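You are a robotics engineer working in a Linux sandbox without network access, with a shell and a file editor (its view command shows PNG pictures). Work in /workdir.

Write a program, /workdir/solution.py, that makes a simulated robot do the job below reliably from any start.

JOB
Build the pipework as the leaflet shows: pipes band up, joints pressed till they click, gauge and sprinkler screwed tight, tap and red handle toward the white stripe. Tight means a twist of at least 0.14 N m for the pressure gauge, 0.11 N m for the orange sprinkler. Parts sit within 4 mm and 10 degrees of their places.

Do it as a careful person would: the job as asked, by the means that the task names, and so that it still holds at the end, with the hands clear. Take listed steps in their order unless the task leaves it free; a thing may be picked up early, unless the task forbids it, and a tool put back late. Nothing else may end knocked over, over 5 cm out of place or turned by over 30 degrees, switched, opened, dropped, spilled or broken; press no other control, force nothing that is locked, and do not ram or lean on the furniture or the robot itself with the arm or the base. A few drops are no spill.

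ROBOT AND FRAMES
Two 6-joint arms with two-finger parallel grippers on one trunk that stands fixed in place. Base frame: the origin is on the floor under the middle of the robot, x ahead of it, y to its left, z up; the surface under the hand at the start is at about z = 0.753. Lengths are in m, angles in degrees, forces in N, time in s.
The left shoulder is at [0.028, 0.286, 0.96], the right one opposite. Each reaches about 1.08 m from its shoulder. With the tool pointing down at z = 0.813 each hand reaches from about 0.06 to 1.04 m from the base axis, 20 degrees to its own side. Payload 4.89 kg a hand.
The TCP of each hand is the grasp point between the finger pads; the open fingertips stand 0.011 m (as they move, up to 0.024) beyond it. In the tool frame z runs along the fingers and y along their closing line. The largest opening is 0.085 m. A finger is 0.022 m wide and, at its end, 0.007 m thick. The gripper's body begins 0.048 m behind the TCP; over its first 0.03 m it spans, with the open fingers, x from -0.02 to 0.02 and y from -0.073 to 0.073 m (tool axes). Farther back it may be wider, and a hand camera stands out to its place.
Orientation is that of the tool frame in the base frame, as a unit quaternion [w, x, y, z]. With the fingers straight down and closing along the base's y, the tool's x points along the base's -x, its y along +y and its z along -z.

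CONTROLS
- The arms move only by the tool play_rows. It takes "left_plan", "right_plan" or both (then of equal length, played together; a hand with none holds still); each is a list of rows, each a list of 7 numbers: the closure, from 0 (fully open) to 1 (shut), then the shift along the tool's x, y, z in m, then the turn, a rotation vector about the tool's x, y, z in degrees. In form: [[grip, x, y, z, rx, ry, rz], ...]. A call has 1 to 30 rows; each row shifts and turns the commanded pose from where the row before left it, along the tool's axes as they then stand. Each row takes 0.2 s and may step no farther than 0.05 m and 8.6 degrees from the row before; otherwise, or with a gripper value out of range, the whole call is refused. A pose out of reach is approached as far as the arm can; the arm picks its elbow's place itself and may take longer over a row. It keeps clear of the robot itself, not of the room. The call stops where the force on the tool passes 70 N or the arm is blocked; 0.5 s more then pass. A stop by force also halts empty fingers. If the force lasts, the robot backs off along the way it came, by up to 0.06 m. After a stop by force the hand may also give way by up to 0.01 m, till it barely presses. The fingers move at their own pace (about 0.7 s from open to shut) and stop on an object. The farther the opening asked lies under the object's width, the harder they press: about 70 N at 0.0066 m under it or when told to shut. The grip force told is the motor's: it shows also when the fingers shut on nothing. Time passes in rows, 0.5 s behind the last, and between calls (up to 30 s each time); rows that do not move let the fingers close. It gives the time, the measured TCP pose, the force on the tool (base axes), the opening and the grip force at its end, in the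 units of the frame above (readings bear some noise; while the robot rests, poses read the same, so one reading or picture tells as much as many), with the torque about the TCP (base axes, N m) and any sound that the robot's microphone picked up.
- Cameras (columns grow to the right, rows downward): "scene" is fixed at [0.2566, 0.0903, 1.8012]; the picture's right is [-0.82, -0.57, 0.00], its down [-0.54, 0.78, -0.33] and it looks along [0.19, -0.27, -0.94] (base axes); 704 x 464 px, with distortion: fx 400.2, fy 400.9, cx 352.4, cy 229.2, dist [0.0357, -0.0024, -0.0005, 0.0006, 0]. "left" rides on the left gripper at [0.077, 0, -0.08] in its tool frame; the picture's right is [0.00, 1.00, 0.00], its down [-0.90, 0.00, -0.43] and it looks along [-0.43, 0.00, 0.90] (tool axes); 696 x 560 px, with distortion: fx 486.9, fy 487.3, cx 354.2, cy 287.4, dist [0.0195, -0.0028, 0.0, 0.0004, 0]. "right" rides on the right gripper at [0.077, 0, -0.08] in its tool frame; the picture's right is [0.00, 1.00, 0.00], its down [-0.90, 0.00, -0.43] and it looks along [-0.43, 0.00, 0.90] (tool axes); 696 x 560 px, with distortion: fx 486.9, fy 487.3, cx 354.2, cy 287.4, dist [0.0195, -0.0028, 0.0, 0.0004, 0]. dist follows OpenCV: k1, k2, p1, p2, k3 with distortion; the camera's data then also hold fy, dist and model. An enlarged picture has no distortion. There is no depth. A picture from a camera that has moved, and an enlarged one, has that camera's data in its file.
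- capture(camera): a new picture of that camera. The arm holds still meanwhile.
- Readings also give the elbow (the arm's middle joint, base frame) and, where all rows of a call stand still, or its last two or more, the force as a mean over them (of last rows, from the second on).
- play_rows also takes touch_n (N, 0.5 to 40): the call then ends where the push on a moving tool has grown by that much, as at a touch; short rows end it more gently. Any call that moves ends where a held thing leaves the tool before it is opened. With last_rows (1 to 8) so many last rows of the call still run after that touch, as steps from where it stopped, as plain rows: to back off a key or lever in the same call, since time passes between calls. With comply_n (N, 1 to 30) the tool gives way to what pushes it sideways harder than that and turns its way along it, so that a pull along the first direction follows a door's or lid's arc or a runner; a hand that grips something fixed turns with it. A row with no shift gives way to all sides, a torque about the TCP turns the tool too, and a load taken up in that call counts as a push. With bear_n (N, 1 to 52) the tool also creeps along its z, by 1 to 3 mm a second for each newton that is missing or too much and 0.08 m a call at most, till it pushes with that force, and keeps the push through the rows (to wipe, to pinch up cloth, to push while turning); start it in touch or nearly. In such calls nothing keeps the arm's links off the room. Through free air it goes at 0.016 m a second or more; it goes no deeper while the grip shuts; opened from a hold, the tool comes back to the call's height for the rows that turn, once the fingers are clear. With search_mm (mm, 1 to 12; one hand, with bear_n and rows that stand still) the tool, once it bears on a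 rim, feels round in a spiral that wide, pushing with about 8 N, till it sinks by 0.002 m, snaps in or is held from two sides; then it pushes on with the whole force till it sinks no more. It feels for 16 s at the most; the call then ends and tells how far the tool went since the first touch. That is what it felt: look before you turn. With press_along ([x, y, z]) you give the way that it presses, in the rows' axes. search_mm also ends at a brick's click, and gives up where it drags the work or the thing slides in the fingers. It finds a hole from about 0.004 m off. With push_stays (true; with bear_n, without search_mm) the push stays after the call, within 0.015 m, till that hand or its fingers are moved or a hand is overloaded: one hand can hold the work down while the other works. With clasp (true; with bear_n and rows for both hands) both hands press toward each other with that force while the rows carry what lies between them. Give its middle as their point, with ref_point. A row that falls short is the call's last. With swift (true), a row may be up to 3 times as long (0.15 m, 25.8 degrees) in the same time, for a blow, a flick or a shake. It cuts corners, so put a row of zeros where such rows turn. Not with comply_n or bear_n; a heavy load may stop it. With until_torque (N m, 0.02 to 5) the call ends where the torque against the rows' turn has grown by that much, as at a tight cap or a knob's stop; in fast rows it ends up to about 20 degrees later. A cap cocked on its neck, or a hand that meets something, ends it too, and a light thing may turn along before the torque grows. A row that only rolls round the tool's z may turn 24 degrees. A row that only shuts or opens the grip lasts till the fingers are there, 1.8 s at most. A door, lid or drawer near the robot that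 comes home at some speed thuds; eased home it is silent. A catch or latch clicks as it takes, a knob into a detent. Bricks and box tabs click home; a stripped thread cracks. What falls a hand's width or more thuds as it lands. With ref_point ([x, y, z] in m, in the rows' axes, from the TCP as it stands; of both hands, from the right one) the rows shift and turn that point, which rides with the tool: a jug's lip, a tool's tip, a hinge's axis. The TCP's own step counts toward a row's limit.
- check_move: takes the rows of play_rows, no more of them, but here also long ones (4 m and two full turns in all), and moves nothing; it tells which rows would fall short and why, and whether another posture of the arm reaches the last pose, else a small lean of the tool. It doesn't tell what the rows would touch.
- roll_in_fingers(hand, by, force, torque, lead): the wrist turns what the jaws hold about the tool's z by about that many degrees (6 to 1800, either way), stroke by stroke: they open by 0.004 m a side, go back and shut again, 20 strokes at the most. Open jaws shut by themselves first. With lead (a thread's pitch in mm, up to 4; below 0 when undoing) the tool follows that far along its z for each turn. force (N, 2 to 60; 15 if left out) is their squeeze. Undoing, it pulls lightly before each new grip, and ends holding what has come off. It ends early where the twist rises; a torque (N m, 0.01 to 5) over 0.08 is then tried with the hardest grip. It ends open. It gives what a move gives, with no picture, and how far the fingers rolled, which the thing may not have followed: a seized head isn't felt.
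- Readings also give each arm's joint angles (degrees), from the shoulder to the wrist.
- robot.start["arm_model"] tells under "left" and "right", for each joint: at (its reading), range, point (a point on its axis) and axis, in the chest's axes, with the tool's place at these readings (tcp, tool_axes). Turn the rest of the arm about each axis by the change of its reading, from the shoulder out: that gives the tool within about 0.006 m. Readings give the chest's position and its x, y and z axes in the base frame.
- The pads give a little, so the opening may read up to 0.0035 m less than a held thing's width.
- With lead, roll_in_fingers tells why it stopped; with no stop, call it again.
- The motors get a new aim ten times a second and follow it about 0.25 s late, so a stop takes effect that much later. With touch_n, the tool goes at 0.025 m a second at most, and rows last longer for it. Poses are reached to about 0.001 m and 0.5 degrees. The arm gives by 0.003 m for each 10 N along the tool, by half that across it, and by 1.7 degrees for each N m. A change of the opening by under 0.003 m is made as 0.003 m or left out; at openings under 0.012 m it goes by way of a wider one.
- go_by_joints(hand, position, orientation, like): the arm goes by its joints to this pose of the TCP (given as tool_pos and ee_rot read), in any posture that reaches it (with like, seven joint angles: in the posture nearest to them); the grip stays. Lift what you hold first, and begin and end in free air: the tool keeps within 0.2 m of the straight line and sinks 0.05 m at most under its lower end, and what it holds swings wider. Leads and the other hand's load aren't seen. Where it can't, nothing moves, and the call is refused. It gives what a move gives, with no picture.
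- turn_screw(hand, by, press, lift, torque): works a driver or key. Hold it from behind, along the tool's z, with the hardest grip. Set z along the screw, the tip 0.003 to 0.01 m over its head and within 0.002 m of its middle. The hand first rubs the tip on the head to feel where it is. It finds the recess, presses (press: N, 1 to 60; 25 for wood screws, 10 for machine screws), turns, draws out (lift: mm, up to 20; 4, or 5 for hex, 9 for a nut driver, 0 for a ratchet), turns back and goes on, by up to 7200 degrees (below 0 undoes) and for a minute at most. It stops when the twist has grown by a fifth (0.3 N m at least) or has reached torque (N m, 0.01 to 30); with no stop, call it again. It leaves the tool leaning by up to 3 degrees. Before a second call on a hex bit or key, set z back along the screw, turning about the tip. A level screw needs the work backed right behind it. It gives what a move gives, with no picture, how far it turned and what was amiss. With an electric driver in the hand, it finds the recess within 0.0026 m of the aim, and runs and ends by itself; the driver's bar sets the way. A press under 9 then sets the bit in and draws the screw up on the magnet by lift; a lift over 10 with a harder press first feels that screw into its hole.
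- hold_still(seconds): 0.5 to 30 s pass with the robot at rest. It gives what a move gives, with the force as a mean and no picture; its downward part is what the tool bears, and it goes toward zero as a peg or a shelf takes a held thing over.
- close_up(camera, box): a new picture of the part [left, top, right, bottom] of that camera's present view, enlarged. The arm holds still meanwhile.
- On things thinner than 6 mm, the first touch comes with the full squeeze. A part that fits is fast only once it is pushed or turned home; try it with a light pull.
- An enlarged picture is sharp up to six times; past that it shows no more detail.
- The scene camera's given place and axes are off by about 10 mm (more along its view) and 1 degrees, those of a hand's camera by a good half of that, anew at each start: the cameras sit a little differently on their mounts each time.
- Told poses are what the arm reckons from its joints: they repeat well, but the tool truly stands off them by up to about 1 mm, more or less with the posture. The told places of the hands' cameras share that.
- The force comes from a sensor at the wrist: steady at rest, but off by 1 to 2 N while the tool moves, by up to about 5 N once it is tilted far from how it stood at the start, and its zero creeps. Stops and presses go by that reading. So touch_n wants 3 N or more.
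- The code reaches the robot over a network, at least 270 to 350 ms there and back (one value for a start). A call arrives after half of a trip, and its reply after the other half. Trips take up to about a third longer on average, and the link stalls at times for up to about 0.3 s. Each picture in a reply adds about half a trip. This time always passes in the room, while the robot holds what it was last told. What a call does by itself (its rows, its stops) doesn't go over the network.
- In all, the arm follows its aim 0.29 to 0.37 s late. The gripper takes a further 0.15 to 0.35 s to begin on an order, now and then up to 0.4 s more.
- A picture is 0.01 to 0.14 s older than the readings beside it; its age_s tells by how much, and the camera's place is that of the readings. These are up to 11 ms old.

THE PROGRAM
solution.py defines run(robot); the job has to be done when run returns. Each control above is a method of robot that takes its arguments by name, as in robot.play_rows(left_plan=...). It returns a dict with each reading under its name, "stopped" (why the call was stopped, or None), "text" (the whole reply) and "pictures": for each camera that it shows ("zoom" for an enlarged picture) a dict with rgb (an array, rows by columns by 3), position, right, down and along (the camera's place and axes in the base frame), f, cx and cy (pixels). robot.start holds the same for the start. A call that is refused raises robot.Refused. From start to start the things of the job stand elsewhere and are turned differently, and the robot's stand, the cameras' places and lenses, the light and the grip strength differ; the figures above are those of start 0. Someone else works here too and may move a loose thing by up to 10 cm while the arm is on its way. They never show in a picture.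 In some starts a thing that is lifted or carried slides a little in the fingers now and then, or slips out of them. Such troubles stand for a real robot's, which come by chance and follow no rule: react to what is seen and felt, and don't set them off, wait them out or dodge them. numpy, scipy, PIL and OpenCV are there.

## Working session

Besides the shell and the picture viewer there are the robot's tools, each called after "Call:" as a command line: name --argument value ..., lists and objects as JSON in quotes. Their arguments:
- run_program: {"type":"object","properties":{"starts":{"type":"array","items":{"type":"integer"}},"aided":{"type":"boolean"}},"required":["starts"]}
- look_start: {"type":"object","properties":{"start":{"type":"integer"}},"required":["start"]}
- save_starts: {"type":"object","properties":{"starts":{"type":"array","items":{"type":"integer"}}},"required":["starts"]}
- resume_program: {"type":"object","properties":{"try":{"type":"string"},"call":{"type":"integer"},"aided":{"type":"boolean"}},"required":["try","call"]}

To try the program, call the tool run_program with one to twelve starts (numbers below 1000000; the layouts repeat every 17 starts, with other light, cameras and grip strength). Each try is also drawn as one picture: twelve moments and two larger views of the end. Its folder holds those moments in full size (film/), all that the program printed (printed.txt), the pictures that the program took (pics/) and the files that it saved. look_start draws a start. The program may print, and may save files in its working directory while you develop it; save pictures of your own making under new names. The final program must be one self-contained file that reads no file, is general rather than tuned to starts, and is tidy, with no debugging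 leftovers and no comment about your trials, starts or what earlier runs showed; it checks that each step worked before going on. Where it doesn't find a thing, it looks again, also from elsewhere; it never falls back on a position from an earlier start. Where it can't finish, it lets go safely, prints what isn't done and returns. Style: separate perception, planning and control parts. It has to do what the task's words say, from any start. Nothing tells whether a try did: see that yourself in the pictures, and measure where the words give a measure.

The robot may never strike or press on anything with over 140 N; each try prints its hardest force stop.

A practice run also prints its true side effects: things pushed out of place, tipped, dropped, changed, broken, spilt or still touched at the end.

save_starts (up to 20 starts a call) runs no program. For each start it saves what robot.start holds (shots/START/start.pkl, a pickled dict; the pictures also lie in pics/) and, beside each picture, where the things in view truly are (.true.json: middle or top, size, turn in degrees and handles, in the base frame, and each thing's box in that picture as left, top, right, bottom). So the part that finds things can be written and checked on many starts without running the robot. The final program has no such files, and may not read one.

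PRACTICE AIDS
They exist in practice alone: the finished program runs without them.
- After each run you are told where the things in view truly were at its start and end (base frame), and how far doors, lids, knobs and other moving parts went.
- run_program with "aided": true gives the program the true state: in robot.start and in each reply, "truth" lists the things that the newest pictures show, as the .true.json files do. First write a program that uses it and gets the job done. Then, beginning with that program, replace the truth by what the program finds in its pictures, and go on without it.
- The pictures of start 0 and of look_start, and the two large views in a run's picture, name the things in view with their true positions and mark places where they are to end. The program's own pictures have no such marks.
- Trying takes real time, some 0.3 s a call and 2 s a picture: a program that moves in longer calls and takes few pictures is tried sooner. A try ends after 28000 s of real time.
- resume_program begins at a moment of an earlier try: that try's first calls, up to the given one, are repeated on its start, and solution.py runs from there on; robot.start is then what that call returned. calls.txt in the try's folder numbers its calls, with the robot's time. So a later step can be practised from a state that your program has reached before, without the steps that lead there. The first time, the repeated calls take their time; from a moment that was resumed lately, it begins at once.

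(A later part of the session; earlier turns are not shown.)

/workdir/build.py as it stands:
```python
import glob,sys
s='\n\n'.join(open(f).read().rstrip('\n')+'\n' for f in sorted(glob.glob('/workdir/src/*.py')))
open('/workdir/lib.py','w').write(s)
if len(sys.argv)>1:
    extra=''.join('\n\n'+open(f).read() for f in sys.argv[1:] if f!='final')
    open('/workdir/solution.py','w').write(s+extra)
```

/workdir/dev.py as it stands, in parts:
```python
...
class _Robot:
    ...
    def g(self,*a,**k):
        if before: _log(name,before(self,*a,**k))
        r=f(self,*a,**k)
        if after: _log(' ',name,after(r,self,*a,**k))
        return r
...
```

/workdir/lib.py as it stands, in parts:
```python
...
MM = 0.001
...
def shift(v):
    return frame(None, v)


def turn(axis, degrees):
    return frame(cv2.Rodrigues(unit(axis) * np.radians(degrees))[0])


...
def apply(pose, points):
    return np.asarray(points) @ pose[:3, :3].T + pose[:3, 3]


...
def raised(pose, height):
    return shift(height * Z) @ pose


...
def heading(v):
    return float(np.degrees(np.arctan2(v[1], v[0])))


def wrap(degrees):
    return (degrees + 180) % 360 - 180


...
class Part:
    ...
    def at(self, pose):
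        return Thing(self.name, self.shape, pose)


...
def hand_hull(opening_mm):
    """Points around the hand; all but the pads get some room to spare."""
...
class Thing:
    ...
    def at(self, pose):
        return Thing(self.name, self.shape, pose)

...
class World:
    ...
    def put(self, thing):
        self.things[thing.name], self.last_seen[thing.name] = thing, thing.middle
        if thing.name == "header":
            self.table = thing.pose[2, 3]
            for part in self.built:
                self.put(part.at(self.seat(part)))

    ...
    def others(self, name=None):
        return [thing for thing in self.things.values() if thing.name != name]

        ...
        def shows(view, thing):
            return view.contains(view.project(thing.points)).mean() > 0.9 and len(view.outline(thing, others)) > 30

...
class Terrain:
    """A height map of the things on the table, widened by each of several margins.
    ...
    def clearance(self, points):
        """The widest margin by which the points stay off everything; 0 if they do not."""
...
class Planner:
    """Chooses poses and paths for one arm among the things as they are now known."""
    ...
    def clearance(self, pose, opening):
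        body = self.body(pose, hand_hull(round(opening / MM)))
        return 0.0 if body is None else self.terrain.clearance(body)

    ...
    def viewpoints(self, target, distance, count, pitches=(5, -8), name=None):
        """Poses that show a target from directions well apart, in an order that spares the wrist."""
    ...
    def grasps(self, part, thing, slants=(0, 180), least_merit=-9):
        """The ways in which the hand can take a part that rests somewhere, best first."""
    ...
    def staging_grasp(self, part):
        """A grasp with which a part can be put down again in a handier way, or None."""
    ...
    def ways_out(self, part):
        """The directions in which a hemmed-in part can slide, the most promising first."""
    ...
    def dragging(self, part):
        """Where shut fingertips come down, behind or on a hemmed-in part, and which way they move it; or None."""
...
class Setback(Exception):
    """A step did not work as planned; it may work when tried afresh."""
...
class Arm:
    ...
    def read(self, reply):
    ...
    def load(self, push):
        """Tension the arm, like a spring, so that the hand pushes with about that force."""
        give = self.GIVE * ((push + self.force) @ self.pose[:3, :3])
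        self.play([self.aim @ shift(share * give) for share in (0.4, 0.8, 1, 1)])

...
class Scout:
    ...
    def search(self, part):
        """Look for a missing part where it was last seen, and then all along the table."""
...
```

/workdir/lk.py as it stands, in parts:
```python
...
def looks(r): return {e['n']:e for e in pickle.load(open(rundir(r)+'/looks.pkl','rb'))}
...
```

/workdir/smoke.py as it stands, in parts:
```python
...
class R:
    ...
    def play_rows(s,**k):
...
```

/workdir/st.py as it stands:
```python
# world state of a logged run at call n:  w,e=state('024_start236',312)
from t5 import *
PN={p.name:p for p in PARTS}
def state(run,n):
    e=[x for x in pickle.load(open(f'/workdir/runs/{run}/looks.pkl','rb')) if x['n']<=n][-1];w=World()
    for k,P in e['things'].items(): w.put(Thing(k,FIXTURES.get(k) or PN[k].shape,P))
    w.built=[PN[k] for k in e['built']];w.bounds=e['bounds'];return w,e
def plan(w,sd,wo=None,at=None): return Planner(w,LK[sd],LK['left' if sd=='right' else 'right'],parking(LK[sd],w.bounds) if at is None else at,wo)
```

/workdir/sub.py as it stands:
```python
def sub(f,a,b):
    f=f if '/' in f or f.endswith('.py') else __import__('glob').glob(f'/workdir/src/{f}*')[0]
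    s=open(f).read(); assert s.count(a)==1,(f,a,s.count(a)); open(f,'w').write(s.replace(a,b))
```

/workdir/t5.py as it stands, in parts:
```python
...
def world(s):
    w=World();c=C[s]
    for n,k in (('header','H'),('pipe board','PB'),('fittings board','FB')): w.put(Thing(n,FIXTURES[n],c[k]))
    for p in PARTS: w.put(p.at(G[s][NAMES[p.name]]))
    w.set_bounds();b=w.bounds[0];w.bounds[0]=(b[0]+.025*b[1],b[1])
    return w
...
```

```bash
cd /workdir && cat src/60_arm.py
```

```text
# ======================================================================================
# Control: the arms
# ======================================================================================

HARDEST_PRESS = 62


class Setback(Exception):
    """A step did not work as planned; it may work when tried afresh."""


class Hopeless(Exception):
    """The job cannot be finished."""


class Arm:
    """Moves one hand, and keeps its latest readings, the pose it was last told and what it holds."""

    GIVE = np.array([0.13, 0.13, 0.41]) * MM

    def __init__(self, robot, side):
        self.robot, self.side, self.mount = robot, side, Mount()
        self.linkage = Linkage(robot.start["arm_model"][side], np.array(robot.start["chest position"]))
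        self.closure, self.grasp, self.clicked, self.zero = 0.0, None, False, np.zeros((2, 3))
        self.read(robot.start)
        self.aim = self.pose

    def read(self, reply):
        side = self.side
        rotation = Rotation.from_quat(np.roll(reply[f"{side}_ee_rot"], -1)).as_matrix()
        self.pose = frame(rotation, reply[f"{side}_tool_pos"])
        self.opening = reply[f"{side}_width"]
        self.force, self.torque = np.array([reply[f"{side}_force"], reply[f"{side}_wrist_torque"]]) - self.zero
        self.stopped = reply["stopped"] or ""
        self.clicked |= bool(re.search("snap|click", str(reply.get("heard", ""))))

    @property
    def position(self):
        return self.pose[:3, 3]

    @property
    def held(self):
        return self.grasp.part.at(self.pose @ self.grasp.hold)

    @property
    def riders(self):
        """Points around the hand and what it holds, in the tool frame."""
        hand = hand_hull(round(max(self.opening, (1 - self.closure) * FULL_OPENING) / MM))
        return np.r_[hand, apply(self.grasp.hold, self.grasp.part.shape.hull)] if self.grasp else hand

    def play(self, poses, **options):
        """Send the hand through the poses, a row each. False if that was cut short."""
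        for first in range(0, len(poses), 30):
            rows = []
            for pose in poses[first:first + 30]:
                step = inverse(self.aim) @ pose
                rows.append([self.closure, *step[:3, 3].tolist(), *rotation_vector(step).tolist()])
                self.aim = pose
            self.read(self.robot.play_rows(**{f"{self.side}_plan": rows}, **options))
            if self.stopped:
                self.aim = self.pose
                break
        if self.grasp and ("left the tool" in self.stopped or self.opening < self.grasp.width / 2):
            name, self.grasp = self.grasp.part.name, None
            raise Setback(f"the {name} slipped out of the fingers")
        return not self.stopped

    def glide(self, start, end, stride):
        """Row poses from start to end that speed up and slow down gently."""
        swing_angle = angle_between(start[:3, 2], end[:3, 2])
        angle = abs(self.linkage.roll(end) - self.linkage.roll(start)) + swing_angle
        for count in itertools.count(max(1, int(angle / 30))):
            time = np.arange(1, count + 1) / count
            poses = self.linkage.between(start, end, time - 0.06 * np.sin(2 * np.pi * time))
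            steps = np.array([gap(a, b) for a, b in zip([start] + poses, poses)])
            if (steps.max(0) <= (stride, 8.4)).all():
                return poses

    def move(self, *targets, stride=0.048):
        """Go through free air by way of some poses, and take out what the arm lags at the end."""
        for _ in range(2):
            poses = [pose for start, end in zip((self.aim, *targets), targets)
                     for pose in self.glide(start, end, stride) + [end]]
            if not self.play(poses):
                break
            if is_near(self.pose, self.aim, 1.5 * MM, 1):
                self.aim, = self.linkage.between(self.aim, self.pose, [0.4])
                return
            self.aim, targets = self.pose, targets[-1:]
        if self.stopped or not is_near(self.pose, targets[-1], 8 * MM, 3):
            self.linkage.misses.append(targets[-1])
            raise Setback(f"the {self.side} hand {'was stopped' if self.stopped else 'fell short'}")

    def rise(self, height):
        self.move(raised(self.aim, height), stride=0.014)

    def tare(self):
        self.zero = self.zero + (self.force, self.torque)
        self.force, self.torque = np.zeros((2, 3))

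    def feel(self, way, force, step=5 * MM):
        """Shift the hand until it meets that much resistance. True if it did."""
        count = max(1, int(np.ceil(np.linalg.norm(way) / step)))
        return not self.play([shift(way * (k + 1) / count) @ self.aim for k in range(count)], touch_n=force)

    def bear(self, force, direction, poses, **options):
        """Push in a direction with a steady force through some rows."""
        self.play(poses, bear_n=force, press_along=(direction @ self.aim[:3, :3]).tolist(), **options)
        self.aim = self.pose

    def load(self, push):
        """Tension the arm, like a spring, so that the hand pushes with about that force."""
        give = self.GIVE * ((push + self.force) @ self.pose[:3, :3])
        self.play([self.aim @ shift(share * give) for share in (0.4, 0.8, 1, 1)])

    def ease_off(self):
        """Give way until the hand no longer presses on anything."""
        for _ in range(3):
            if np.linalg.norm(self.force) > 5:
                self.load(np.zeros(3))
        if gap(self.pose, self.aim)[0] > 2 * MM:
            self.aim = self.pose

    def press(self, direction, room):
        """Push harder and harder until a joint clicks, or until the hand has gone farther than it should."""
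        start = self.position
        for _ in range(8):
            if self.clicked or (self.position - start) @ direction > room + 3 * MM:
                break
            self.load(direction * np.clip(11 - self.force @ direction, 24, HARDEST_PRESS))
        self.ease_off()

    def want_opening(self, opening):
        self.closure = float(np.clip(1 - opening / FULL_OPENING, 0, 1))

    def set_opening(self, opening):
        self.want_opening(opening)
        self.play([self.aim] * 2)

    def release(self):
        """Let go of the held part, and give it as it then sits."""
        self.ease_off()
        thing, opening, self.grasp = self.held, self.grasp.opening, None
        self.set_opening(opening)
        return thing

    def run_down(self):
        """Spin what is between the fingers down its thread until it begins to bind, and turn back empty."""
        start = self.aim
        for _ in range(2):
            self.read(self.robot.roll_in_fingers(hand=self.side, by=1800, force=10, torque=0.06, lead=1.8))
            if self.stopped:
                break
        self.aim = self.pose
        self.want_opening(self.opening)
        self.move(frame(start[:3, :3], self.position))

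    def wring(self, torque):
        """Turn what is gripped by small steps. True once it has clearly taken that torque."""
        twists = [0.0]
        while len(twists) < 30 and (len(twists) < 6 or twists[-1] > 0.04):
            self.play([self.aim @ turn(Z, angle) for angle in (1, 2)])
            twists.append(-self.torque @ self.pose[:3, 2])
            if np.mean(twists[-2:]) > torque:
                return True
        return False

    def look(self):
        picture = self.robot.capture(camera=self.side)["pictures"][self.side]
        return View(picture, self.mount, self.pose, self.opening, [self.held] if self.grasp else [])


class Rig:
    """Both arms, moved along planned paths with the idle one out of the way."""

    def __init__(self, robot, world):
        self.world, self.left, self.right = world, Arm(robot, "left"), Arm(robot, "right")
        self.active = self.left

    def partner(self, arm):
        return self.right if arm is self.left else self.left

    def arms_by_nearness(self, point):
        return sorted((self.left, self.right), key=lambda arm: np.linalg.norm(arm.linkage.root - point))

    def planner(self, arm, without=None):
        return Planner(self.world, arm.linkage, self.partner(arm).linkage, arm.pose, without)

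    def go(self, arm, goal):
        self.active = arm
        arm.move(*self.planner(arm).route(goal, arm.riders))

    def park(self, arm):
        goal = parking(arm.linkage, self.world.bounds)
        if gap(arm.pose, goal)[0] > 0.015:
            self.go(arm, goal)

    def travel(self, arm, goal):
        self.park(self.partner(arm))
        self.go(arm, goal)

    def look_from(self, arm, poses):
        views = []
        for pose in poses:
            self.travel(arm, pose)
            if not arm.grasp and arm.closure > 0:
                arm.set_opening(FULL_OPENING)
            views.append(arm.look())
        return views

    def look_around(self, arm, target, distance, count, **options):
        return self.look_from(arm, self.planner(arm).viewpoints(target, distance, count, **options))
```

```bash
cd /workdir && grep -n "SETBACK\|search\|take_stock\|socket\|set_bounds" runs/025_start252/log.txt | cut -c1-170 | tail -50; cat lk.py | head -30
```

```text
224:171   379   find_loose socket False 0.00 
225:171   379   find_loose socket True 0.38 [565.8 -440.1 772.2] t91 err[-0.2 0.9 -0.8] T90
226:171   379 examine socket
227:171   379   confirm socket None 0.00 [565.8 -440.1 772.2] t91 err[-0.2 0.9 -0.8] T90
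228:171   379   find_loose socket False 0.00 
229:171   379 take_stock [581 -271 783]
238:177   395   find_in_holders socket False 0.00 
239:177   395   find_loose socket True 0.40 [566.3 -439.9 772.3] t89 err[0.3 1.1 -0.7] T90
240:177   395 examine socket
241:177   395   confirm socket None 0.00 [566.3 -439.9 772.3] t89 err[0.3 1.1 -0.7] T90
242:177   395   find_loose socket False 0.00 
243:177   395   find_loose socket True 0.40 [566.3 -440.0 772.3] t89 err[0.3 1.0 -0.7] T90
244:177   395 examine socket
245:177   395   confirm socket None 0.00 [566.3 -440.0 772.3] t89 err[0.3 1.0 -0.7] T90
246:177   395   find_loose socket False 0.00 
247:177   395 take_stock [781 -271 783]
254:183   412   find_in_holders socket False 0.00 
255:183   412   find_loose socket False 0.13 
256:183   412   find_loose socket False 0.09 
257:183   412   find_loose socket False 0.13 
258:183   412 take_stock [572 -32 778]
266:189   430   find_in_holders socket False 0.04 
267:189   430   find_loose socket False 0.08 
268:189   430   find_loose socket False 0.06 
269:189   430   find_loose socket False 0.06 
270:189   430 take_stock [772 -32 778]
278:195   455   find_in_holders socket False 0.05 
279:195   455   find_loose socket False 0.11 
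280:195   455   find_loose socket False 0.06 
281:195   455   find_loose socket False 0.09 
282:195   455 take_stock [564 208 772]
291:203   485   find_in_holders socket False 0.08 
292:203   485   find_loose socket False 0.00 
293:203   485   find_loose socket False 0.07 
294:203   485   find_loose socket False 0.10 
295:203   485 take_stock [764 208 772]
301:209   504   find_in_holders socket False 0.09 
302:209   504   find_loose socket False 0.17 
303:209   504   find_loose socket False 0.15 
304:209   504   find_loose socket False 0.17 
305:209   504 take_stock [555 474 766]
312:215   529   find_in_holders socket False 0.00 
313:215   529   find_loose socket False 0.14 
314:215   529   find_loose socket False 0.00 
315:215   529   find_loose socket False 0.13 
316:215   529 take_stock [755 474 766]
321:221   547   find_in_holders socket False 0.00 
322:221   547   find_loose socket False 0.10 
323:221   547   find_loose socket False 0.10 
324:221   547   find_loose socket False 0.00 
from meas import *
import glob,sys
from PIL import Image
np.set_printoptions(suppress=True,linewidth=200,precision=2)
PN={p.name:p for p in PARTS}
NAMES={'red pipe':'red-banded pipe','blue pipe':'blue-banded pipe','green pipe':'green-banded pipe','black pipe':'black-banded pipe','yellow pipe':'yellow-banded pipe','riser':'thin riser pipe','valve':'white stop valve','tap':'elbow tap','gauge':'pressure gauge','cap':'pipe end cap','socket':'threaded socket','reducer':'white reducer','sprinkler':'orange sprinkler','header':'pipe header'}
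def rundir(r): return sorted(glob.glob(f'/workdir/runs/{r}'))[-1]
@functools.cache
def looks(r): return {e['n']:e for e in pickle.load(open(rundir(r)+'/looks.pkl','rb'))}
def p6(E): return np.round(np.r_[E[:3,3]/MM,rotation_vector(E)],1)
def get(r,n):
    e=looks(r)[n];m=Mount();m.error,m.table_hue=e['err'],e['hue']
    v=View({**e['pic'],'rgb':np.array(Image.open(sorted(f for f in glob.glob(rundir(r)+'/pics/*.png') if '/000_' not in f)[list(looks(r)).index(n)]).convert('RGB'))},m,e['tool'],e['w'])
    w=World()
    for k,P in e['things'].items(): w.put(Thing(k,FIXTURES[k] if k in FIXTURES else PN[k].shape,P))
    w.built=[PN[k] for k in e['built']];w.bounds=e['bounds']
    held=e['held'] and PN[e['held'][0]].at(e['tool']@e['held'][1])
    return v,w,held,e
if __name__=='__main__':
    # lk.py run:n[:name[:scale[:half]]] ...
    ims=[]
    for a in sys.argv[1:]:
        r,n,*x=a.split(':');v,w,h,e=get(r,int(n));ts=w.others()+([h] if h else [])
        if x and x[0]=='raw': ims.append(cv2.resize(draw(v,[]),None,fx=.7,fy=.7));continue
        if not x: ims.append(cv2.resize(draw(v,ts),None,fx=.7,fy=.7));continue
        t=h if x[0]=='h' else w[x[0].replace('_',' ')]
        ims.append(draw(v,ts,float(x[1]) if x[1:] else 1.5,(t.middle,int(x[2]) if x[2:] else 170)))
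    cv2.imwrite('v/a.jpg',tile(ims,2 if ims[0].shape[1]>400 else 3))
```

```bash
cd /workdir && export OMP_NUM_THREADS=1 && grep -n "def looking_at" -A8 src/*.py | cut -d- -f3- ; cat > q2.py <<'E'
from st import *
w,e=state('025_start252',177)
print(w.bounds[0], [k for k in w.things])
p=PN['socket']
T=[x['T']['threaded socket'] for x in pickle.load(open('/workdir/runs/025_start252/looks.pkl','rb')) if 'threaded socket' in x['T']][-1];print(T)
for hd in (0,45,90,135,180,270):
    t=p.at(turn(Z,hd)@turn(Y,90));t=t.at(shift(np.array([.5663,-.44,.7723])-t.middle)@t.pose);w.put(t)
    pl=plan(w,'right')
    if hd==0:
        for ps in ((5,-8),(-25,),(-40,),(30,),(45,),(55,)): print(ps,len(pl.viewpoints(t.middle,.21,30,ps,'socket')))
    pl=plan(w,'right','socket');g=pl.staging_grasp(p);print(hd,g and (g.merit,g.slant), bool(pl.dragging(p)))
E
python3 q2.py
```

```text
src/25_body.py:18:def looking_at(target, distance, yaw, pitch=CAMERA_PITCH):
    """The tool pose from which the hand's camera faces a target; by default from straight above."""
    rotation = pointing_down(yaw, pitch)
    return shift(target - apply(rotation, CAMERA_PLACE + distance * CAMERA_SIGHT)) @ rotation


def fingertip_reach(opening):
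    """How far the fingertips stand beyond the TCP; they swing on links as they close."""
    return np.sqrt(0.057 ** 2 - (opening / 2 - 0.0045) ** 2) - 0.032
(array([ 0.65 , -0.482,  0.756]), array([ 0.043, -0.999,  0.   ])) ['header', 'pipe board', 'fittings board', 'gauge', 'tap', 'reducer', 'sprinkler', 'yellow pipe', 'riser', 'red pipe', 'blue pipe', 'green pipe', 'black pipe', 'valve', 'cap']
{'name': 'threaded socket', 'centre': [0.566, -0.441, 0.773], 'size': [0.031, 0.03, 0.038], 'yaw': -79.0, 'tilt': 90, 'foot_top_z': [0.756, 0.789]}
(5, -8) 0
(-25,) 11
(-40,) 14
(30,) 7
(45,) 17
(55,) 15
0 (np.float64(3.563521558478796), 90.0) True
45 None True
90 (np.float64(6.1692563613228595), 50.0) True
135 (np.float64(5.634581582073558), 35.00000000000002) True
180 (np.float64(3.563521558478796), 90.0) True
270 None True
```

```bash
cd /workdir && export OMP_NUM_THREADS=1 && python3 - <<'E'
from sub import sub
sub('50','''        chosen = []
        while options and len(chosen) < count:''','''        if len(options) < count and pitches != LEANING:
            return self.viewpoints(target, distance, count, LEANING, name)
        chosen = []
        while options and len(chosen) < count:''')
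sub('50','''STROKE = 156
''','''STROKE = 156
LEANING = (-25, 30, 45)  # pitches of the hand for a look at what it cannot get above
''')
E
grep -n "SETBACK\|blue pipe" runs/025_start249/log.txt | cut -c1-150 | tail -8; n=$(grep "SETBACK" runs/025_start249/log.txt | sed -n 2p | awk '{print $1}'); echo $n; rm -f v/a.jpg; python3 - <<E
import pickle
L=pickle.load(open('runs/025_start249/looks.pkl','rb'));print([x['n'] for x in L if $n-14<x['n']<=$n])
E
python3 lk.py 025_start249:$n
```

```text
256:212   512   find_in_holders blue pipe False 0.05 
257:212   512   find_loose blue pipe True 0.39 [795.0 185.9 764.7] t91 err[-1.0 -0.1 0.7] T90
258:212   512 recover SETBACK there is no way to take the blue pipe
265:219   529   find_in_holders blue pipe False 0.08 
266:219   529   find_loose blue pipe True 0.38 [795.0 186.0 764.2] t91 err[-1.0 0.0 0.2] T90
267:219   529 recover SETBACK there is no way to take the blue pipe
273:226   546   find_in_holders blue pipe False 0.05 
274:226   546   find_loose blue pipe True 0.39 [794.9 185.7 764.3] t91 err[-1.1 -0.3 0.3] T90
100
[91, 93]Traceback (most recent call last):
  File "/workdir/lk.py", line 23, in <module>
    r,n,*x=a.split(':');v,w,h,e=get(r,int(n));ts=w.others()+([h] if h else [])
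                                ~~~^^^^^^^^^^
  File "/workdir/lk.py", line 12, in get
    e=looks(r)[n];m=Mount();m.error,m.table_hue=e['err'],e['hue']
      ~~~~~~~~^^^
KeyError: 100
```

```bash
cd /workdir && ls runs/025_start249/ runs/025_start249/film | head -40
```

```text
runs/025_start249/:
calls.txt
film
film.png
log.txt
looks.pkl
pics
printed.txt
solution.py

runs/025_start249/film:
00_0s.png
01_25s.png
02_54s.png
03_88s.png
04_115s.png
05_149s.png
06_192s.png
07_244s.png
08_309s.png
09_368s.png
10_462s.png
11_552s.png
```

View /workdir/runs/025_start249/film/11_552s.png

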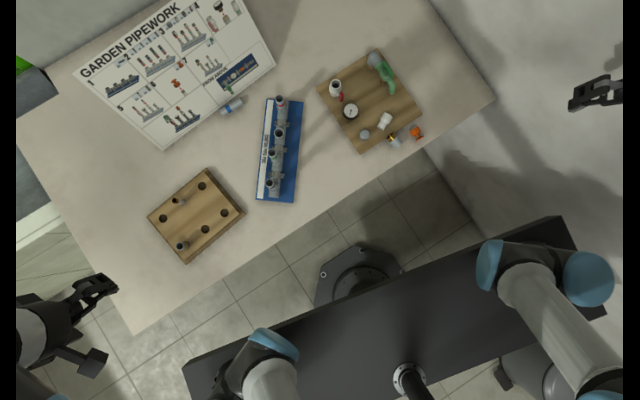

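```bash
cd /workdir && export OMP_NUM_THREADS=1 && python3 build.py && cat > q2.py <<'E'
from st import *
L=pickle.load(open('runs/025_start249/looks.pkl','rb'))
n=[x['n'] for x in L if 'blue pipe' in x['things'] and x['things']['blue pipe'][0,3]>.75];print(n)
w,e=state('025_start249',n[-1] if n else 226)
p=PN['blue pipe']
T=[x['T']['blue-banded pipe'] for x in L if 'blue-banded pipe' in x['T']][-1];print(T)
if not n:
    t=p.at(turn(Z,T['yaw']+90)@turn(Y,90));t=t.at(shift(np.array([.795,.186,.7645])-t.middle)@t.pose);w.put(t)
t=w['blue pipe'];print(heading(t.axis),heading(w.bounds[2][1]))
print([((t.points-a)@b).max() for a,b in w.bounds])
for sd in ('left','right'):
    pl=plan(w,sd,'blue pipe');print(sd,len(pl.grasps(p,t)),[round(heading(x)) for x in pl.ways_out(p)],pl.dragging(p) is not None)
E
python3 q2.py
```

```text
[116, 118, 120, 122, 124, 126, 128, 135, 141, 147, 157, 173, 175, 177]
{'name': 'blue-banded pipe', 'centre': [0.796, 0.186, 0.764], 'size': [0.022, 0.021, 0.07], 'yaw': 11.0, 'tilt': 90, 'foot_top_z': [0.75, 0.779]}
100.31893753325697 12.906805039857906
[np.float64(-0.6311757936069333), np.float64(0.022315221555596104), np.float64(-0.15195421845964027)]
left 0 [-170, 160, -140, 130, -110, -80, 100, -50, 70, -20, 40, 10] False
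right 0 [-170, 160, -140, 130, -110, -80, 100, -50, 70, -20, 40, 10] False
```

```bash
cd /workdir && export OMP_NUM_THREADS=1 && python3 - <<'E'
from sub import sub
sub('50','''        thing, unmoved = self.world[part.name], Planner(self.world, self.linkage, self.partner, self.start)
''','''        thing, unmoved = self.world[part.name], Terrain(self.world.others(), self.world.table)
''')
sub('50','''unmoved.clearance(tool if behind else raised(tool, 12 * MM), 0) > 0):''','''unmoved.clearance(apply(tool if behind else raised(tool, 12 * MM), hand_hull(0))) > 0):''')
E
python3 build.py; cat >> q2.py <<'E'
    d=pl.dragging(p)
    if d: print(d[0][:3,3]-t.middle,d[0][:3,2],heading(d[1]))
E
python3 q2.py
```

```text
[116, 118, 120, 122, 124, 126, 128, 135, 141, 147, 157, 173, 175, 177]
{'name': 'blue-banded pipe', 'centre': [0.796, 0.186, 0.764], 'size': [0.022, 0.021, 0.07], 'yaw': 11.0, 'tilt': 90, 'foot_top_z': [0.75, 0.779]}
100.31893753325697 12.906805039857906
[np.float64(-0.6311757936069333), np.float64(0.022315221555596104), np.float64(-0.15195421845964027)]
left 0 [-170, 160, -140, 130, -110, -80, 100, -50, 70, -20, 40, 10] True
[ 0.005 -0.01   0.032] [ 0.  0. -1.] -169.68106246674304
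right 0 [-170, 160, -140, 130, -110, -80, 100, -50, 70, -20, 40, 10] True
[-0.001 -0.007  0.034] [ 0.572 -0.047 -0.819] -139.68106246674304
```

```bash
cd /workdir && cat runs/025_start238/printed.txt; n=$(grep -n "70 N\|force" runs/025_start238/log.txt | grep -v "roll\|'force'" | head -1 | cut -d: -f1); sed -n "$((n-14)),$((n+16))p" runs/025_start238/log.txt | cut -c1-220
```

```text
drops ['gauge', 'tap', 'riser']
Trying afresh: the gauge slipped out of the fingers.
Trying afresh: the riser slipped out of the fingers.
Trying afresh: the riser has shifted in the fingers.
Trying afresh: the tap slipped out of the fingers.
Trying afresh: the right hand fell short.
Trying afresh: it is not clear how the tap sits in the fingers.
The pipework is built.
 39   105   settle_in left mount [2.5 0.6 3.1 -0.2 -0.2 0.5] header [599.0 -172.7 785.1] t0 err[-0.0 0.3 1.1] T0 -141.3
 39   105 pick red pipe left merit 7.0 slant 0 w 21.6 open 36
 40   110    . l 5  [548.5 84.7 877.4] j6 102 w35.9 F [0 -0 0] T [0.01 -0.01 -0.02]    
 41   110   confirm red pipe True 0.65 [548.6 84.3 802.7] t0 err[-0.4 0.3 -1.3] T0
 42   112    . l 2  [549.6 83.9 871.3] j6 102 w35.9 F [1 -0 -0] T [0.00 0.09 -0.01]    
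 43   114    . l 7 {'touch_n': 6} [548.3 84.1 837.7] j6 102 w35.9 F [0 0 0] T [-0.01 0.10 -0.02]    
 44   116    . l 2  [548.2 84.1 837.7] j6 102 w21.9 F [-0 -0 0] T [0.01 0.04 -0.02]    
 45   117    . l 4  [547.7 84.1 865.6] j6 102 w21.9 F [-0 0 -0] T [-0.08 0.05 -0.03]    
 45   117 put_on red pipe home tcp z 872.4
 46   120    . l 10  [686.0 -102.7 912.5] j6 99 w21.9 F [-1 0 -0] T [-0.01 0.02 -0.02]    
 47   120   in hand red pipe 0.75 mid[-0.1 0.6 -0.0] foot[-0.3 0.2 -0.0] rot[0.5 -0.2 0.0] [685.9 -102.3 877.5] t1 err[-0.1 -0.3 -0.5] T0
 47   120   confirm header True 0.62 [598.4 -172.9 785.1] t0 err[-0.6 0.1 1.1] T0
 47   120   sight_base [0.0 0.0 0.0 0.0 -0.0 0.0]
 48   123    . l 3  [687.0 -102.7 895.3] j6 99 w21.9 F [-0 -0 1] T [0.04 0.03 -0.01]    
 49   125    . l 8 {'touch_n': 10} [686.6 -102.4 887.9] j6 99 w21.9 F [-0 1 -0] T [-0.06 0.04 0.00] stopped in row 6 (left hand): the force on the tool changed by as much as was asked; the commanded pose now lies on the 
 50   129    . l 4 {'bear_n': 20, 'search_mm': 4} [685.9 -103.6 873.0] j6 99 w21.9 F [1 1 1] T [-0.07 0.09 -0.02] stopped in row 4 (left hand): it sank and bears again, or is held from two sides; the commanded pose is no
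 51   131    . l 4  [685.9 -103.8 872.7] j6 99 w21.9 F [-2 3 18] T [0.03 0.29 -0.02]    
 52   132    . l 4  [686.3 -103.0 871.9] j6 99 w21.9 F [-6 4 24] T [-0.01 0.36 -0.04]  snap  
 53   134    . l 4  [686.1 -102.9 871.9] j6 99 w21.9 F [1 1 6] T [-0.08 0.14 -0.04]    
 54   136    . l 4  [686.1 -102.8 871.9] j6 99 w21.9 F [2 -1 1] T [-0.14 0.04 -0.05]    
 55   138    . l 2  [685.1 -102.2 870.9] j6 99 w35.9 F [1 0 -1] T [-0.05 0.14 -0.01]    
 56   140    . l 5  [685.0 -102.0 911.7] j6 99 w35.9 F [0 0 -0] T [-0.05 0.08 -0.02]    
 57   140   confirm red pipe True 0.71 [686.1 -102.4 837.3] t0 err[0.1 0.6 -0.7] T0
 57   140 build red pipe misfit [0.2 -0.1 0.2]
 57   140 pick blue pipe left merit 7.0 slant 0 w 21.6 open 36
 58   144    . l 12  [648.5 94.6 867.6] j6 98 w35.9 F [0 0 -0] T [-0.05 0.08 -0.01]    
 59   144   confirm blue pipe True 0.69 [648.2 94.8 797.7] t0 err[0.2 0.8 -1.3] T0
 60   146    . l 2  [648.6 94.7 861.6] j6 98 w35.9 F [0 1 -0] T [-0.09 0.06 0.00]    
 61   148    . l 7 {'touch_n': 6} [648.2 94.9 828.0] j6 98 w35.9 F [0 -0 -0] T [-0.05 0.11 0.00]    
 62   150    . l 2  [648.2 94.9 828.0] j6 98 w21.9 F [0 0 -0] T [-0.09 0.11 0.00]    
 63   152    . l 3  [648.2 95.0 855.7] j6 98 w21.9 F [0 -0 -1] T [-0.02 0.09 -0.03]    
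```

```bash
cd /workdir && n=$(grep -n "fell short" runs/025_start238/log.txt | head -1 | cut -d: -f1); sed -n "$((n-16)),$((n+4))p" runs/025_start238/log.txt | cut -c1-250; echo; grep -n "passed\|over\|blocked" runs/025_start238/log.txt | grep -v recover | cut -c1-250;  n=$(grep -n "fell short" runs/025_start248/log.txt | head -1 | cut -d: -f1); sed -n "$((n-6)),$((n+2))p" runs/025_start248/log.txt | cut -c1-200
```

```text
520  1362    . r 24  [580.9 -443.2 884.6] j6 3 w85.3 F [1 1 0] T [0.03 0.16 0.04]    
522  1367    . r 15  [605.9 -456.1 888.6] j6 -76 w85.3 F [-1 1 -1] T [-0.03 -0.04 0.05]    
523  1367   confirm tap True 0.50 [607.7 -452.9 777.4] t94 err[0.7 -0.9 -0.6] T95
523  1367   find_loose tap True 0.50 [607.7 -452.9 777.4] t94 err[0.7 -0.9 -0.6] T95
523  1367 pick tap right merit 6.3 slant 64 w 49.1 open 63
524  1373    . r 9  [590.2 -415.0 828.1] j6 -101 w63.2 F [-1 2 -0] T [-0.05 -0.11 0.12]    
525  1373   confirm tap True 0.56 [607.8 -453.2 777.5] t94 err[0.8 -1.2 -0.5] T95
526  1375    . r 2  [590.1 -414.8 822.6] j6 -102 w63.2 F [-1 2 1] T [0.00 -0.06 0.09]    
527  1377    . r 7 {'touch_n': 6} [590.1 -414.7 787.7] j6 -102 w63.2 F [0 -0 -0] T [0.03 -0.07 0.09]    
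528  1379    . r 2  [590.2 -414.6 787.9] j6 -102 w50.0 F [-0 -1 -0] T [0.08 -0.10 0.11]    
529  1381    . r 4  [589.7 -415.3 816.3] j6 -102 w50.0 F [0 0 -1] T [-0.05 -0.03 0.06]    
529  1381 set_down tap [537.7 -522.5 762.9] t3
530  1388    . r 30  [523.9 -467.0 860.9] j6 -21 w50.0 F [3 -0 1] T [-0.02 0.45 -0.05]    
531  1388   in hand tap 0.65 mid[-0.0 -0.6 -0.1] foot[0.0 -0.4 0.2] rot[-0.1 -0.3 0.2] [537.4 -476.6 820.4] t3 err[0.4 -0.6 -1.6] T3
532  1390    . r 3  [524.4 -466.3 854.4] j6 -21 w50.0 F [2 -1 0] T [-0.01 0.33 0.01]   OUT OF REACH 
533  1392    . r 2  [524.4 -466.3 854.4] j6 -21 w50.0 F [2 -1 0] T [-0.01 0.32 0.02]   OUT OF REACH 
533  1392 recover SETBACK the right hand fell short
534  1393    . r 4  [523.7 -466.7 884.5] j6 -21 w50.0 F [3 -1 1] T [0.00 0.45 0.03]    
534  1393 take_stock [524 -467 884]
535  1400    . r 30  [543.5 -146.9 1026.4] j6 -73 w50.0 F [1 4 0] T [0.01 0.03 0.19]    
536  1405    . r 18  [532.6 -522.7 1043.3] j6 -126 w50.0 F [1 -0 -2] T [-0.07 0.03 0.05]    

159:129   298    . r 4  [686.5 -102.8 926.7] j6 68 w28.1 F [-2 0 4] T [0.03 0.19 0.01] stopped in row 3 (right hand): the force on the tool passed its limit at 70 N (the readings are from after the stop); the commanded pose is now the measured one sn
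282   652    . l 30  [438.7 36.1 800.1] j6 -114 w27.9 F [-0 0 -1] T [-0.12 -0.09 -0.18]    
283   654    . l 8  [434.4 34.4 794.4] j6 -135 w27.9 F [-0 0 -0] T [-0.15 -0.08 -0.22]    
284   656    . l 2  [434.4 34.5 794.4] j6 -135 w27.9 F [-0 0 -1] T [-0.16 -0.09 -0.22]    
285   656   in hand cap 0.66 mid[0.0 1.9 -0.2] foot[-0.0 1.8 -0.2] rot[-0.4 0.3 0.2] [450.7 37.1 783.5] t90 err[-0.3 -0.9 -0.5] T90
286   657    . l 3  [434.4 34.5 794.4] j6 -135 w27.9 F [-0 0 -1] T [-0.14 -0.06 -0.21]   OUT OF REACH 
287   659    . l 3  [434.4 34.5 794.4] j6 -135 w27.9 F [-1 1 -0] T [-0.16 -0.09 -0.23]   OUT OF REACH 
287   659 recover SETBACK the left hand fell short
288   660    . l 4  [434.1 34.5 824.0] j6 -135 w27.9 F [-0 0 -1] T [-0.13 -0.12 -0.24]    
288   660 take_stock [434 34 824]
```

```bash
cd /workdir && sed -n "146,164p" runs/025_start238/log.txt | cut -c1-150; grep -l "passed its limit" runs/02[0-5]*/log.txt; python3 - <<'E'
import re,glob,numpy as np
F=[]
for f in sorted(glob.glob('/workdir/runs/02[2-5]*/log.txt')):
    L=open(f).read().split('\n');o=[]
    for i,l in enumerate(L):
        if re.search(r'\bsnap|\bsn$',l):
            a=[float(re.search(r'F \[(\S+) (\S+) (\S+)\]',x).group(3)) for x in L[i-1:i+1] if 'F [' in x];o.append(int(max(a)))
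    print(f[-20:-8],o)
E
```

```text
119   279    . r 2  [655.9 -379.1 834.2] j6 -8 w28.1 F [0 1 -0] T [-0.16 0.13 0.01]    
120   281    . r 4  [656.0 -379.1 862.1] j6 -8 w28.1 F [0 -0 -2] T [-0.07 0.13 0.00]    
120   281 put_on valve home tcp z 929.2
121   285    . r 14  [686.2 -102.2 968.8] j6 67 w28.1 F [-0 0 -1] T [-0.10 0.08 0.01]    
122   285   in hand valve 0.66 mid[0.2 -0.2 -1.2] foot[0.6 -0.2 -1.1] rot[0.1 0.6 -0.3] [680.5 -95.1 931.1] t0 err[0.5 -0.1 0.1] T0
122   285   confirm header True 0.61 [598.5 -172.0 785.1] t0 err[0.5 -0.0 1.1] T0
122   285   sight_base [0.2 -0.2 0.0 0.0 0.0 -0.0]
123   287    . r 3  [686.0 -102.2 950.7] j6 68 w28.1 F [0 -0 -1] T [-0.08 0.13 0.03]    
124   290    . r 8 {'touch_n': 10} [686.7 -102.1 940.8] j6 68 w28.1 F [-0 0 2] T [-0.12 0.12 0.00] stopped in row 7 (right hand): the force on the too
125   291    . r 4  [686.6 -102.0 934.2] j6 68 w28.1 F [-2 -0 7] T [-0.13 0.13 0.01]    
126   293    . r 4  [686.4 -101.9 933.4] j6 68 w28.1 F [-4 -1 20] T [-0.23 0.21 0.01]    
127   295    . r 4  [686.2 -102.3 932.4] j6 68 w28.1 F [-3 0 26] T [-0.11 0.13 0.02]    
128   297    . r 4  [686.4 -102.6 930.6] j6 68 w28.1 F [-2 -0 31] T [-0.26 0.12 0.02]    
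129   298    . r 4  [686.5 -102.8 926.7] j6 68 w28.1 F [-2 0 4] T [0.03 0.19 0.01] stopped in row 3 (right hand): the force on the tool passed its lim
130   300    . r 2  [686.5 -102.7 926.7] j6 68 w43.2 F [-0 -0 1] T [0.00 0.05 0.02]    
131   302    . r 4  [686.2 -102.6 955.6] j6 68 w43.2 F [-0 0 -0] T [-0.11 0.10 0.01]    
132   302   confirm valve True 0.51 [680.7 -94.8 891.1] t0 err[-0.3 0.2 0.1] T0
132   302 build valve misfit [0.7 0.7 0.4]
132   302 pick cap right merit 6.7 slant 0 w 29.0 open 43
runs/025_start238/log.txt
022_start204 [47, 41, 34, 34, 35, 23, 30, 50, 33, 42, 5]
022_start205 [48, 46, 46, 51, 44, 26, 50, 20, 54, 53, 24]
022_start209 [45, 57, 56, 50, 11, 49, 37, 19, 53, 44, 1]
022_start210 [19, 18, 17, 14, 15, 45, 47, 43, 42, 16, 43]
022_start211 [16, 17, 26, 19, 25, 38, 15, 53, 15, 18, 35]
022_start212 [26, 17, 22, 19, 13, 45, 18, 27, 18, 21, 49]
022_start214 [20, 21, 22, 22, 18, 18]
022_start216 [49, 46, 44, 41, 11, 47, 54, 35, 47, 43, 20]
022_start218 [48, 46, 35, 40, 6, 16, 19, 50, 47, 42, 20]
022_start219 [17, 20, 19, 21, 26, 27, 18, 8, 18, 20, 16]
023_start221 [48, 49, 50, 49, 20, 33, 30, 38, 48, 40, 44]
023_start222 [37, 37, 37, 26, 42, 44, 17, 32, 45, 35, 46]
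023_start223 [1, 21, 32, 23, 17, 39, 26, 46, 28, 21, 39]
023_start224 [43, 45, 42, 33, 10, 39, 28, 2, 41, 47, 44]
023_start225 [18, 26, 26, 25, 39, 39, 40, 49, 18, 17, 2]
023_start226 [27, 37, 21, 2, 36, 32, 49, 36, 28, 39, 45]
023_start227 [19, 18, 15, 16, 16, 27, 35, 35, 18, 25, 18]
023_start228 [46, 40, 41, 37, 13, 27, 28, 19, 42, 27, 25]
023_start229 [52, 48, 50, 53, 36, 31, 47, 27, 51, 43, 20]
023_start230 [24, 32, 22, 28, 9, 43, 42, 4, 29, 29, 16]
023_start231 [19, 21, 21, 24, 16, 44, 42, 36, 26, 1, 24]
023_start237 [38, 38, 29, 47, 10, 19, 25, 36, 44, 24, 42]
024_start232 [50, 45, 49]
024_start233 [30, 29, 27, 25, 25, 7, 39, 18, 28, 36, 8]
024_start234 [30, 38, 37, 35, 51, 39, 41, 21, 50, 34]
024_start235 [28, 17, 31, 27, 35, 46, 17, 35, 21, 27, 29]
024_start236 [34, 40, 39, 43, 28, 34, 25]
024_start238 [24, 26, 35, 26, 32, 43, 21, 34]
024_start239 [29, 29, 29]
024_start240 [29, 32, 44, 30, 28]
024_start242 [26, 19, 16, 26, 43, 13, 49, 19, 18, 26, 46]
024_start243 [44, 47, 56, 42, 44, 47, 27, 50, 43, 49, 26]
024_start244 [17, 17, 19, 21]
025_start236 [36, 39, 42, 37, 40, 27, 48, 27, 51, 39, 24]
025_start238 [24, 24, 33, 27, 31, 38, 21, 38, 49, 29, 26]
025_start240 [22, 32, 42, 28, 2, 19, 20, 46, 28, 42, 6]
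025_start245 [44, 51, 55, 49, 2, 19, 46, 27, 50, 49, 43]
025_start246 [18, 16, 15, 20, 30, 47, 20, 20, 17, 15, 20]
025_start247 [44, 32, 29, 36, 26, 34, 42, 19, 30, 30, 24]
025_start248 [36, 48, 51, 33, 30, 34, 28, 23, 44, 58, 16]
025_start249 [36, 31, 30]
025_start250 [19, 21, 18, 17, 25, 26, 54, 42, 20, 29, 19]
025_start251 [41, 39, 45, 42, 25, 27, 34, 44, 51, 36, 44]
025_start252 [20, 2, 17, 25, 18, 40]
025_start253 [42, 56, 31, 52, 27, 25, 50, 3, 49, 49, 25]
```

```bash
cd /workdir && n=$(grep -n "does not sit" runs/025_start247/log.txt | head -1 | cut -d: -f1); sed -n "$((n-16)),$((n+26))p" runs/025_start247/log.txt | cut -c1-150
```

```text
 45   117    . l 4  [452.0 391.7 859.0] j6 44 w21.8 F [-0 -0 -1] T [0.02 0.01 -0.02]    
 45   117 put_on red pipe home tcp z 865.8
 46   119    . l 8  [516.8 236.7 905.1] j6 50 w21.8 F [-0 0 -0] T [-0.04 -0.02 -0.02]    
 47   119   in hand red pipe 0.77 mid[-0.0 0.5 -0.5] foot[-0.0 0.5 -0.5] rot[-0.0 0.0 0.0] [516.0 237.2 871.2] t0 err[-1.0 0.2 -0.8] T1
 47   119   confirm header True 0.65 [570.4 138.8 779.1] t0 err[-0.6 -0.2 1.1] T0
 47   119   sight_base [0.0 -0.0 -0.0 -0.0 -0.0 -0.0]
 48   122    . l 3  [516.8 237.3 887.9] j6 50 w21.8 F [0 -0 0] T [0.00 0.00 0.00]    
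 49   124    . l 8 {'touch_n': 10} [516.8 237.3 880.8] j6 50 w21.8 F [-1 0 -0] T [0.03 -0.07 0.00] stopped in row 5 (left hand): the force on the tool
 50   142    . l 4 {'bear_n': 20, 'search_mm': 4} [513.5 234.4 866.3] j6 49 w21.8 F [5 -8 8] T [-0.34 -0.18 -0.04]    
 51   144    . l 4  [513.6 234.0 866.1] j6 50 w21.8 F [2 -5 23] T [-0.12 -0.04 -0.01]    
 52   145    . l 4  [514.3 234.0 865.8] j6 50 w21.8 F [-1 -2 33] T [0.00 0.10 -0.03]    
 53   147    . l 4  [514.7 233.2 865.1] j6 50 w21.8 F [-2 -3 44] T [-0.04 0.29 -0.04]  snap  
 54   149    . l 4  [512.5 234.0 864.8] j6 50 w21.8 F [4 -3 -1] T [-0.03 -0.19 0.02]    
 55   151    . l 2  [512.5 233.9 864.9] j6 50 w35.4 F [-0 0 -0] T [-0.03 -0.02 -0.01]    
 56   153    . l 5  [511.7 233.8 906.1] j6 50 w35.4 F [-0 1 -1] T [-0.10 -0.05 -0.03]    
 57   153   confirm red pipe True 0.55 [515.1 235.5 826.2] t1 err[2.1 2.5 -5.8] T0
 57   153 recover SETBACK the red pipe does not sit right
 58   155    . l 4  [512.3 234.0 936.2] j6 50 w35.4 F [0 0 -0] T [-0.03 0.06 -0.01]    
 58   155 take_stock [512 234 936]
 59   159    . l 17  [555.8 198.1 1036.3] j6 149 w35.4 F [-0 0 -0] T [-0.06 -0.03 -0.02]    
 60   162    . l 2  [555.8 198.2 1036.3] j6 149 w85.3 F [-0 0 -0] T [-0.07 -0.05 -0.02]    
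 62   167    . l 18  [469.7 198.2 1036.7] j6 49 w85.3 F [0 1 -1] T [-0.10 0.05 -0.03]    
 64   174    . l 28  [539.9 282.4 1036.5] j6 -118 w85.3 F [0 0 0] T [0.00 0.00 -0.01]    
 65   174   confirm header True 0.55 [569.0 136.1 779.1] t0 err[-0.0 0.1 1.1] T0
 65   174   confirm red pipe True 0.55 [513.0 233.6 830.7] t0 err[-0.0 0.6 -1.3] T0
 65   174   confirm blue pipe True 0.48 [548.5 417.8 792.5] t1 err[-0.5 0.8 -0.5] T0
 65   174 build red pipe misfit [0.3 -0.7 0.3]
 65   174 pick blue pipe left merit 7.0 slant 0 w 21.5 open 36
 66   177    . l 8  [548.6 418.0 862.4] j6 -121 w35.4 F [0 0 1] T [-0.04 0.03 -0.02]    
 67   177   confirm blue pipe True 0.73 [549.0 417.8 792.5] t0 err[0.0 0.8 -0.5] T0
 68   179    . l 2  [548.5 417.9 856.5] j6 -121 w35.4 F [-1 -0 -0] T [0.04 -0.08 -0.01]    
 69   181    . l 7 {'touch_n': 6} [548.6 417.7 822.1] j6 -121 w35.4 F [-0 0 1] T [-0.01 -0.08 -0.03]    
 70   183    . l 2  [548.6 417.7 822.3] j6 -121 w21.8 F [-0 0 1] T [-0.01 -0.10 -0.02]    
 71   185    . l 4  [548.9 417.8 850.1] j6 -121 w21.8 F [-0 1 0] T [-0.02 -0.11 -0.01]    
 71   185 put_on blue pipe home tcp z 856.1
 72   189    . l 16  [549.7 168.5 895.4] j6 -122 w21.8 F [1 0 0] T [-0.03 -0.01 -0.01]    
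 73   189   in hand blue pipe 0.72 mid[-0.1 0.0 0.2] foot[-0.1 -0.1 0.2] rot[0.3 -0.1 -0.0] [550.2 168.3 865.5] t0 err[0.2 0.3 -0.5] T0
 73   189   confirm header True 0.64 [569.2 136.3 779.1] t0 err[0.2 0.3 1.1] T0
 73   189   sight_base [-0.0 -0.0 -0.0 -0.0 -0.0 0.0]
 74   191    . l 3  [549.5 168.6 879.3] j6 -122 w21.8 F [0 0 0] T [-0.04 -0.08 -0.01]    
 75   194    . l 9 {'touch_n': 10} [550.2 168.8 857.6] j6 -122 w21.8 F [-1 0 6] T [-0.02 0.07 0.00]    
 76   195    . l 4  [550.3 168.9 857.5] j6 -122 w21.8 F [-4 1 24] T [-0.04 0.22 -0.02]    
 77   197    . l 4  [550.3 169.2 856.2] j6 -122 w21.8 F [-3 2 32] T [0.12 0.42 0.01]  snap  
```

```bash
cd /workdir && grep -l "REFUSED\|Traceback" runs/02*/log.txt; cat runs/02[2-5]*/printed.txt | grep -v "^drops" | sed 's/the [a-z]* pipe/the X/; s/the \(valve\|socket\|reducer\|cap\|gauge\|riser\|sprinkler\|tap\)/the X/g' | sort | uniq -c | sort -rn; python3 build.py final; python3 -m pyflakes solution.py 2>&1 | head; awk 'length>120' solution.py | wc -l; python3 - <<'E'
import re,ast
s=open('/workdir/solution.py').read();t=ast.parse(s)
names=set()
for n in ast.walk(t):
    if isinstance(n,(ast.FunctionDef,ast.ClassDef)): names.add(n.name)
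    if isinstance(n,ast.Name) and isinstance(n.ctx,ast.Store): names.add(n.id)
    if isinstance(n,ast.Attribute) and isinstance(n.ctx,ast.Store): names.add(n.attr)
    if isinstance(n,ast.alias): names.add((n.asname or n.name))
    if isinstance(n,ast.arg): names.add(n.arg)
print([n for n in names if len(re.findall(r'\b'+re.escape(n)+r'\b',s))<2])
E
head -30 solution.py; time python3 smoke.py | tail -3
```

```text
    195 Trying afresh: there is no way to take the X.
     68 Trying afresh: the X slipped out of the fingers.
     66 Trying afresh: the right hand fell short.
     35 The pipework is built.
      8 Stopping: the X could not be built in.
      5 Trying afresh: the X is not where it was.
      5 Trying afresh: the X has shifted in the fingers.
      3 Trying afresh: the fingers did not close on the X as planned.
      2 Stopping: the X is nowhere to be seen.
      2 Not built in: black pipe, valve, socket, reducer, cap, gauge, yellow pipe, riser, sprinkler, tap.
      1 Trying afresh: the left hand fell short.
      1 Trying afresh: the X is not to be seen on the X.
      1 Trying afresh: the X does not sit right.
      1 Trying afresh: it is not clear how the X sits in the fingers.
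      1 Not built in: valve, socket, reducer, gauge, yellow pipe, riser, sprinkler, tap.
      1 Not built in: valve, socket, reducer, cap, gauge, yellow pipe, riser, sprinkler, tap.
      1 Not built in: sprinkler, tap.
      1 Not built in: socket, reducer, gauge, yellow pipe, riser, sprinkler, tap.
      1 Not built in: socket, gauge, yellow pipe, riser, sprinkler, tap.
      1 Not built in: reducer, gauge, yellow pipe, riser, sprinkler, tap.
      1 Not built in: gauge, yellow pipe, riser, sprinkler, tap.
      1 Not built in: blue pipe, valve, socket, reducer, cap, gauge, yellow pipe, riser, sprinkler, tap.
python3.13: No module named pyflakes
0
['__contains__', '__getitem__', 'wrap', 'run']
import collections
import contextlib
import functools
import itertools
import re
from dataclasses import dataclass, replace

import cv2
import numpy as np
from scipy.spatial.transform import Rotation

# ======================================================================================
# Geometry
# ======================================================================================

MM = 0.001
X, Y, Z = np.eye(3)


def unit(v):
    v = np.asarray(v, float)
    return v / np.maximum(np.linalg.norm(v, axis=-1, keepdims=True), 1e-12)


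def frame(rotation=None, position=(0, 0, 0)):
    pose = np.eye(4)
    if rotation is not None:
        pose[:3, :3] = rotation
    pose[:3, 3] = position
    return poselimit reached, no crash

real	0m20.800s
user	0m21.468s
sys	0m0.183s
```

```bash
cd /workdir && grep -n "def wrap" -B2 -A5 src/10_geometry.py; cat sub.py; grep -n "robot\.\|Refused" src/*.py
```

```text
89-
90-
91:def wrap(degrees):
92-    return (degrees + 180) % 360 - 180
93-
94-
95-def spread(length, step):
96-    """Evenly spaced fractions that sample a length about every step."""
def sub(f,a,b):
    f=f if '/' in f or f.endswith('.py') else __import__('glob').glob(f'/workdir/src/{f}*')[0]
    s=open(f).read(); assert s.count(a)==1,(f,a,s.count(a)); open(f,'w').write(s.replace(a,b))
src/60_arm.py:23:        self.linkage = Linkage(robot.start["arm_model"][side], np.array(robot.start["chest position"]))
src/60_arm.py:25:        self.read(robot.start)
src/60_arm.py:59:            self.read(self.robot.play_rows(**{f"{self.side}_plan": rows}, **options))
src/60_arm.py:151:            self.read(self.robot.roll_in_fingers(hand=self.side, by=1800, force=10, torque=0.06, lead=1.8))
src/60_arm.py:169:        picture = self.robot.capture(camera=self.side)["pictures"][self.side]
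src/70_job.py:295:    except (Setback, Hopeless, robot.Refused) as reason:
```

```bash
cd /workdir && export OMP_NUM_THREADS=1 && python3 - <<'E'
from sub import sub
sub('10','''def wrap(degrees):
    return (degrees + 180) % 360 - 180


''','')
sub('10','''import collections
''','''"""Builds the garden pipework that the leaflet shows.

Perception fits models of the parts to the pictures of the hand cameras. Planning chooses grasps and
paths over a height map of what was found. Control picks, presses and screws by feel, checks each
step by sight, sound or torque, and looks afresh whenever one has not worked.
"""

import collections
''')
sub('60','''    def play(self, poses, **options):''','''    def order(self, control, **arguments):
        """Call one of the robot's controls and take in its readings."""
        try:
            self.read(control(**arguments))
        except self.robot.Refused as refusal:
            self.aim = self.pose
            raise Setback(f"a move of the {self.side} hand was refused") from refusal

    def play(self, poses, **options):''')
sub('60','''self.read(self.robot.play_rows(**{f"{self.side}_plan": rows}, **options))''','''self.order(self.robot.play_rows, **{f"{self.side}_plan": rows}, **options)''')
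sub('60','''self.read(self.robot.roll_in_fingers(hand=self.side, by=1800, force=10, torque=0.06, lead=1.8))''','''self.order(self.robot.roll_in_fingers, hand=self.side, by=1800, force=10, torque=0.06, lead=1.8)''')
E
python3 build.py final; python3 smoke.py | tail -3; python3 t5.py | tail -4
```

```text
13 True  cap:r3/s14 sock^(m6 t30 s59 w30) redu^(m6 t35 s61 w29) sprinkler:l7/s0 3.7s
14 True  sock~(m7 t0 s90 w30) sock^(m7 t30 s60 w30) redu~(m7 t0 s96 w29) redu^(m5 t35 s62 w29) spri^(m6 t30 s61 w29) 6.4s
15 True  sock~(m4 t12 s90 w30) sock^(m6 t30 s60 w30) redu~(m4 t12 s97 w29) redu^(m6 t35 s62 w29) spri^(m6 t30 s62 w29) 6.7s
16 True  valve:r1/s14 sock~(m5 t12 s89 w30) sock^(m5 t50 s40 w30) redu^(m6 t30 s65 w29) tap^(m6 t0 s0 w29) tap:l3/s14 4.9slimit reached, no crash
```

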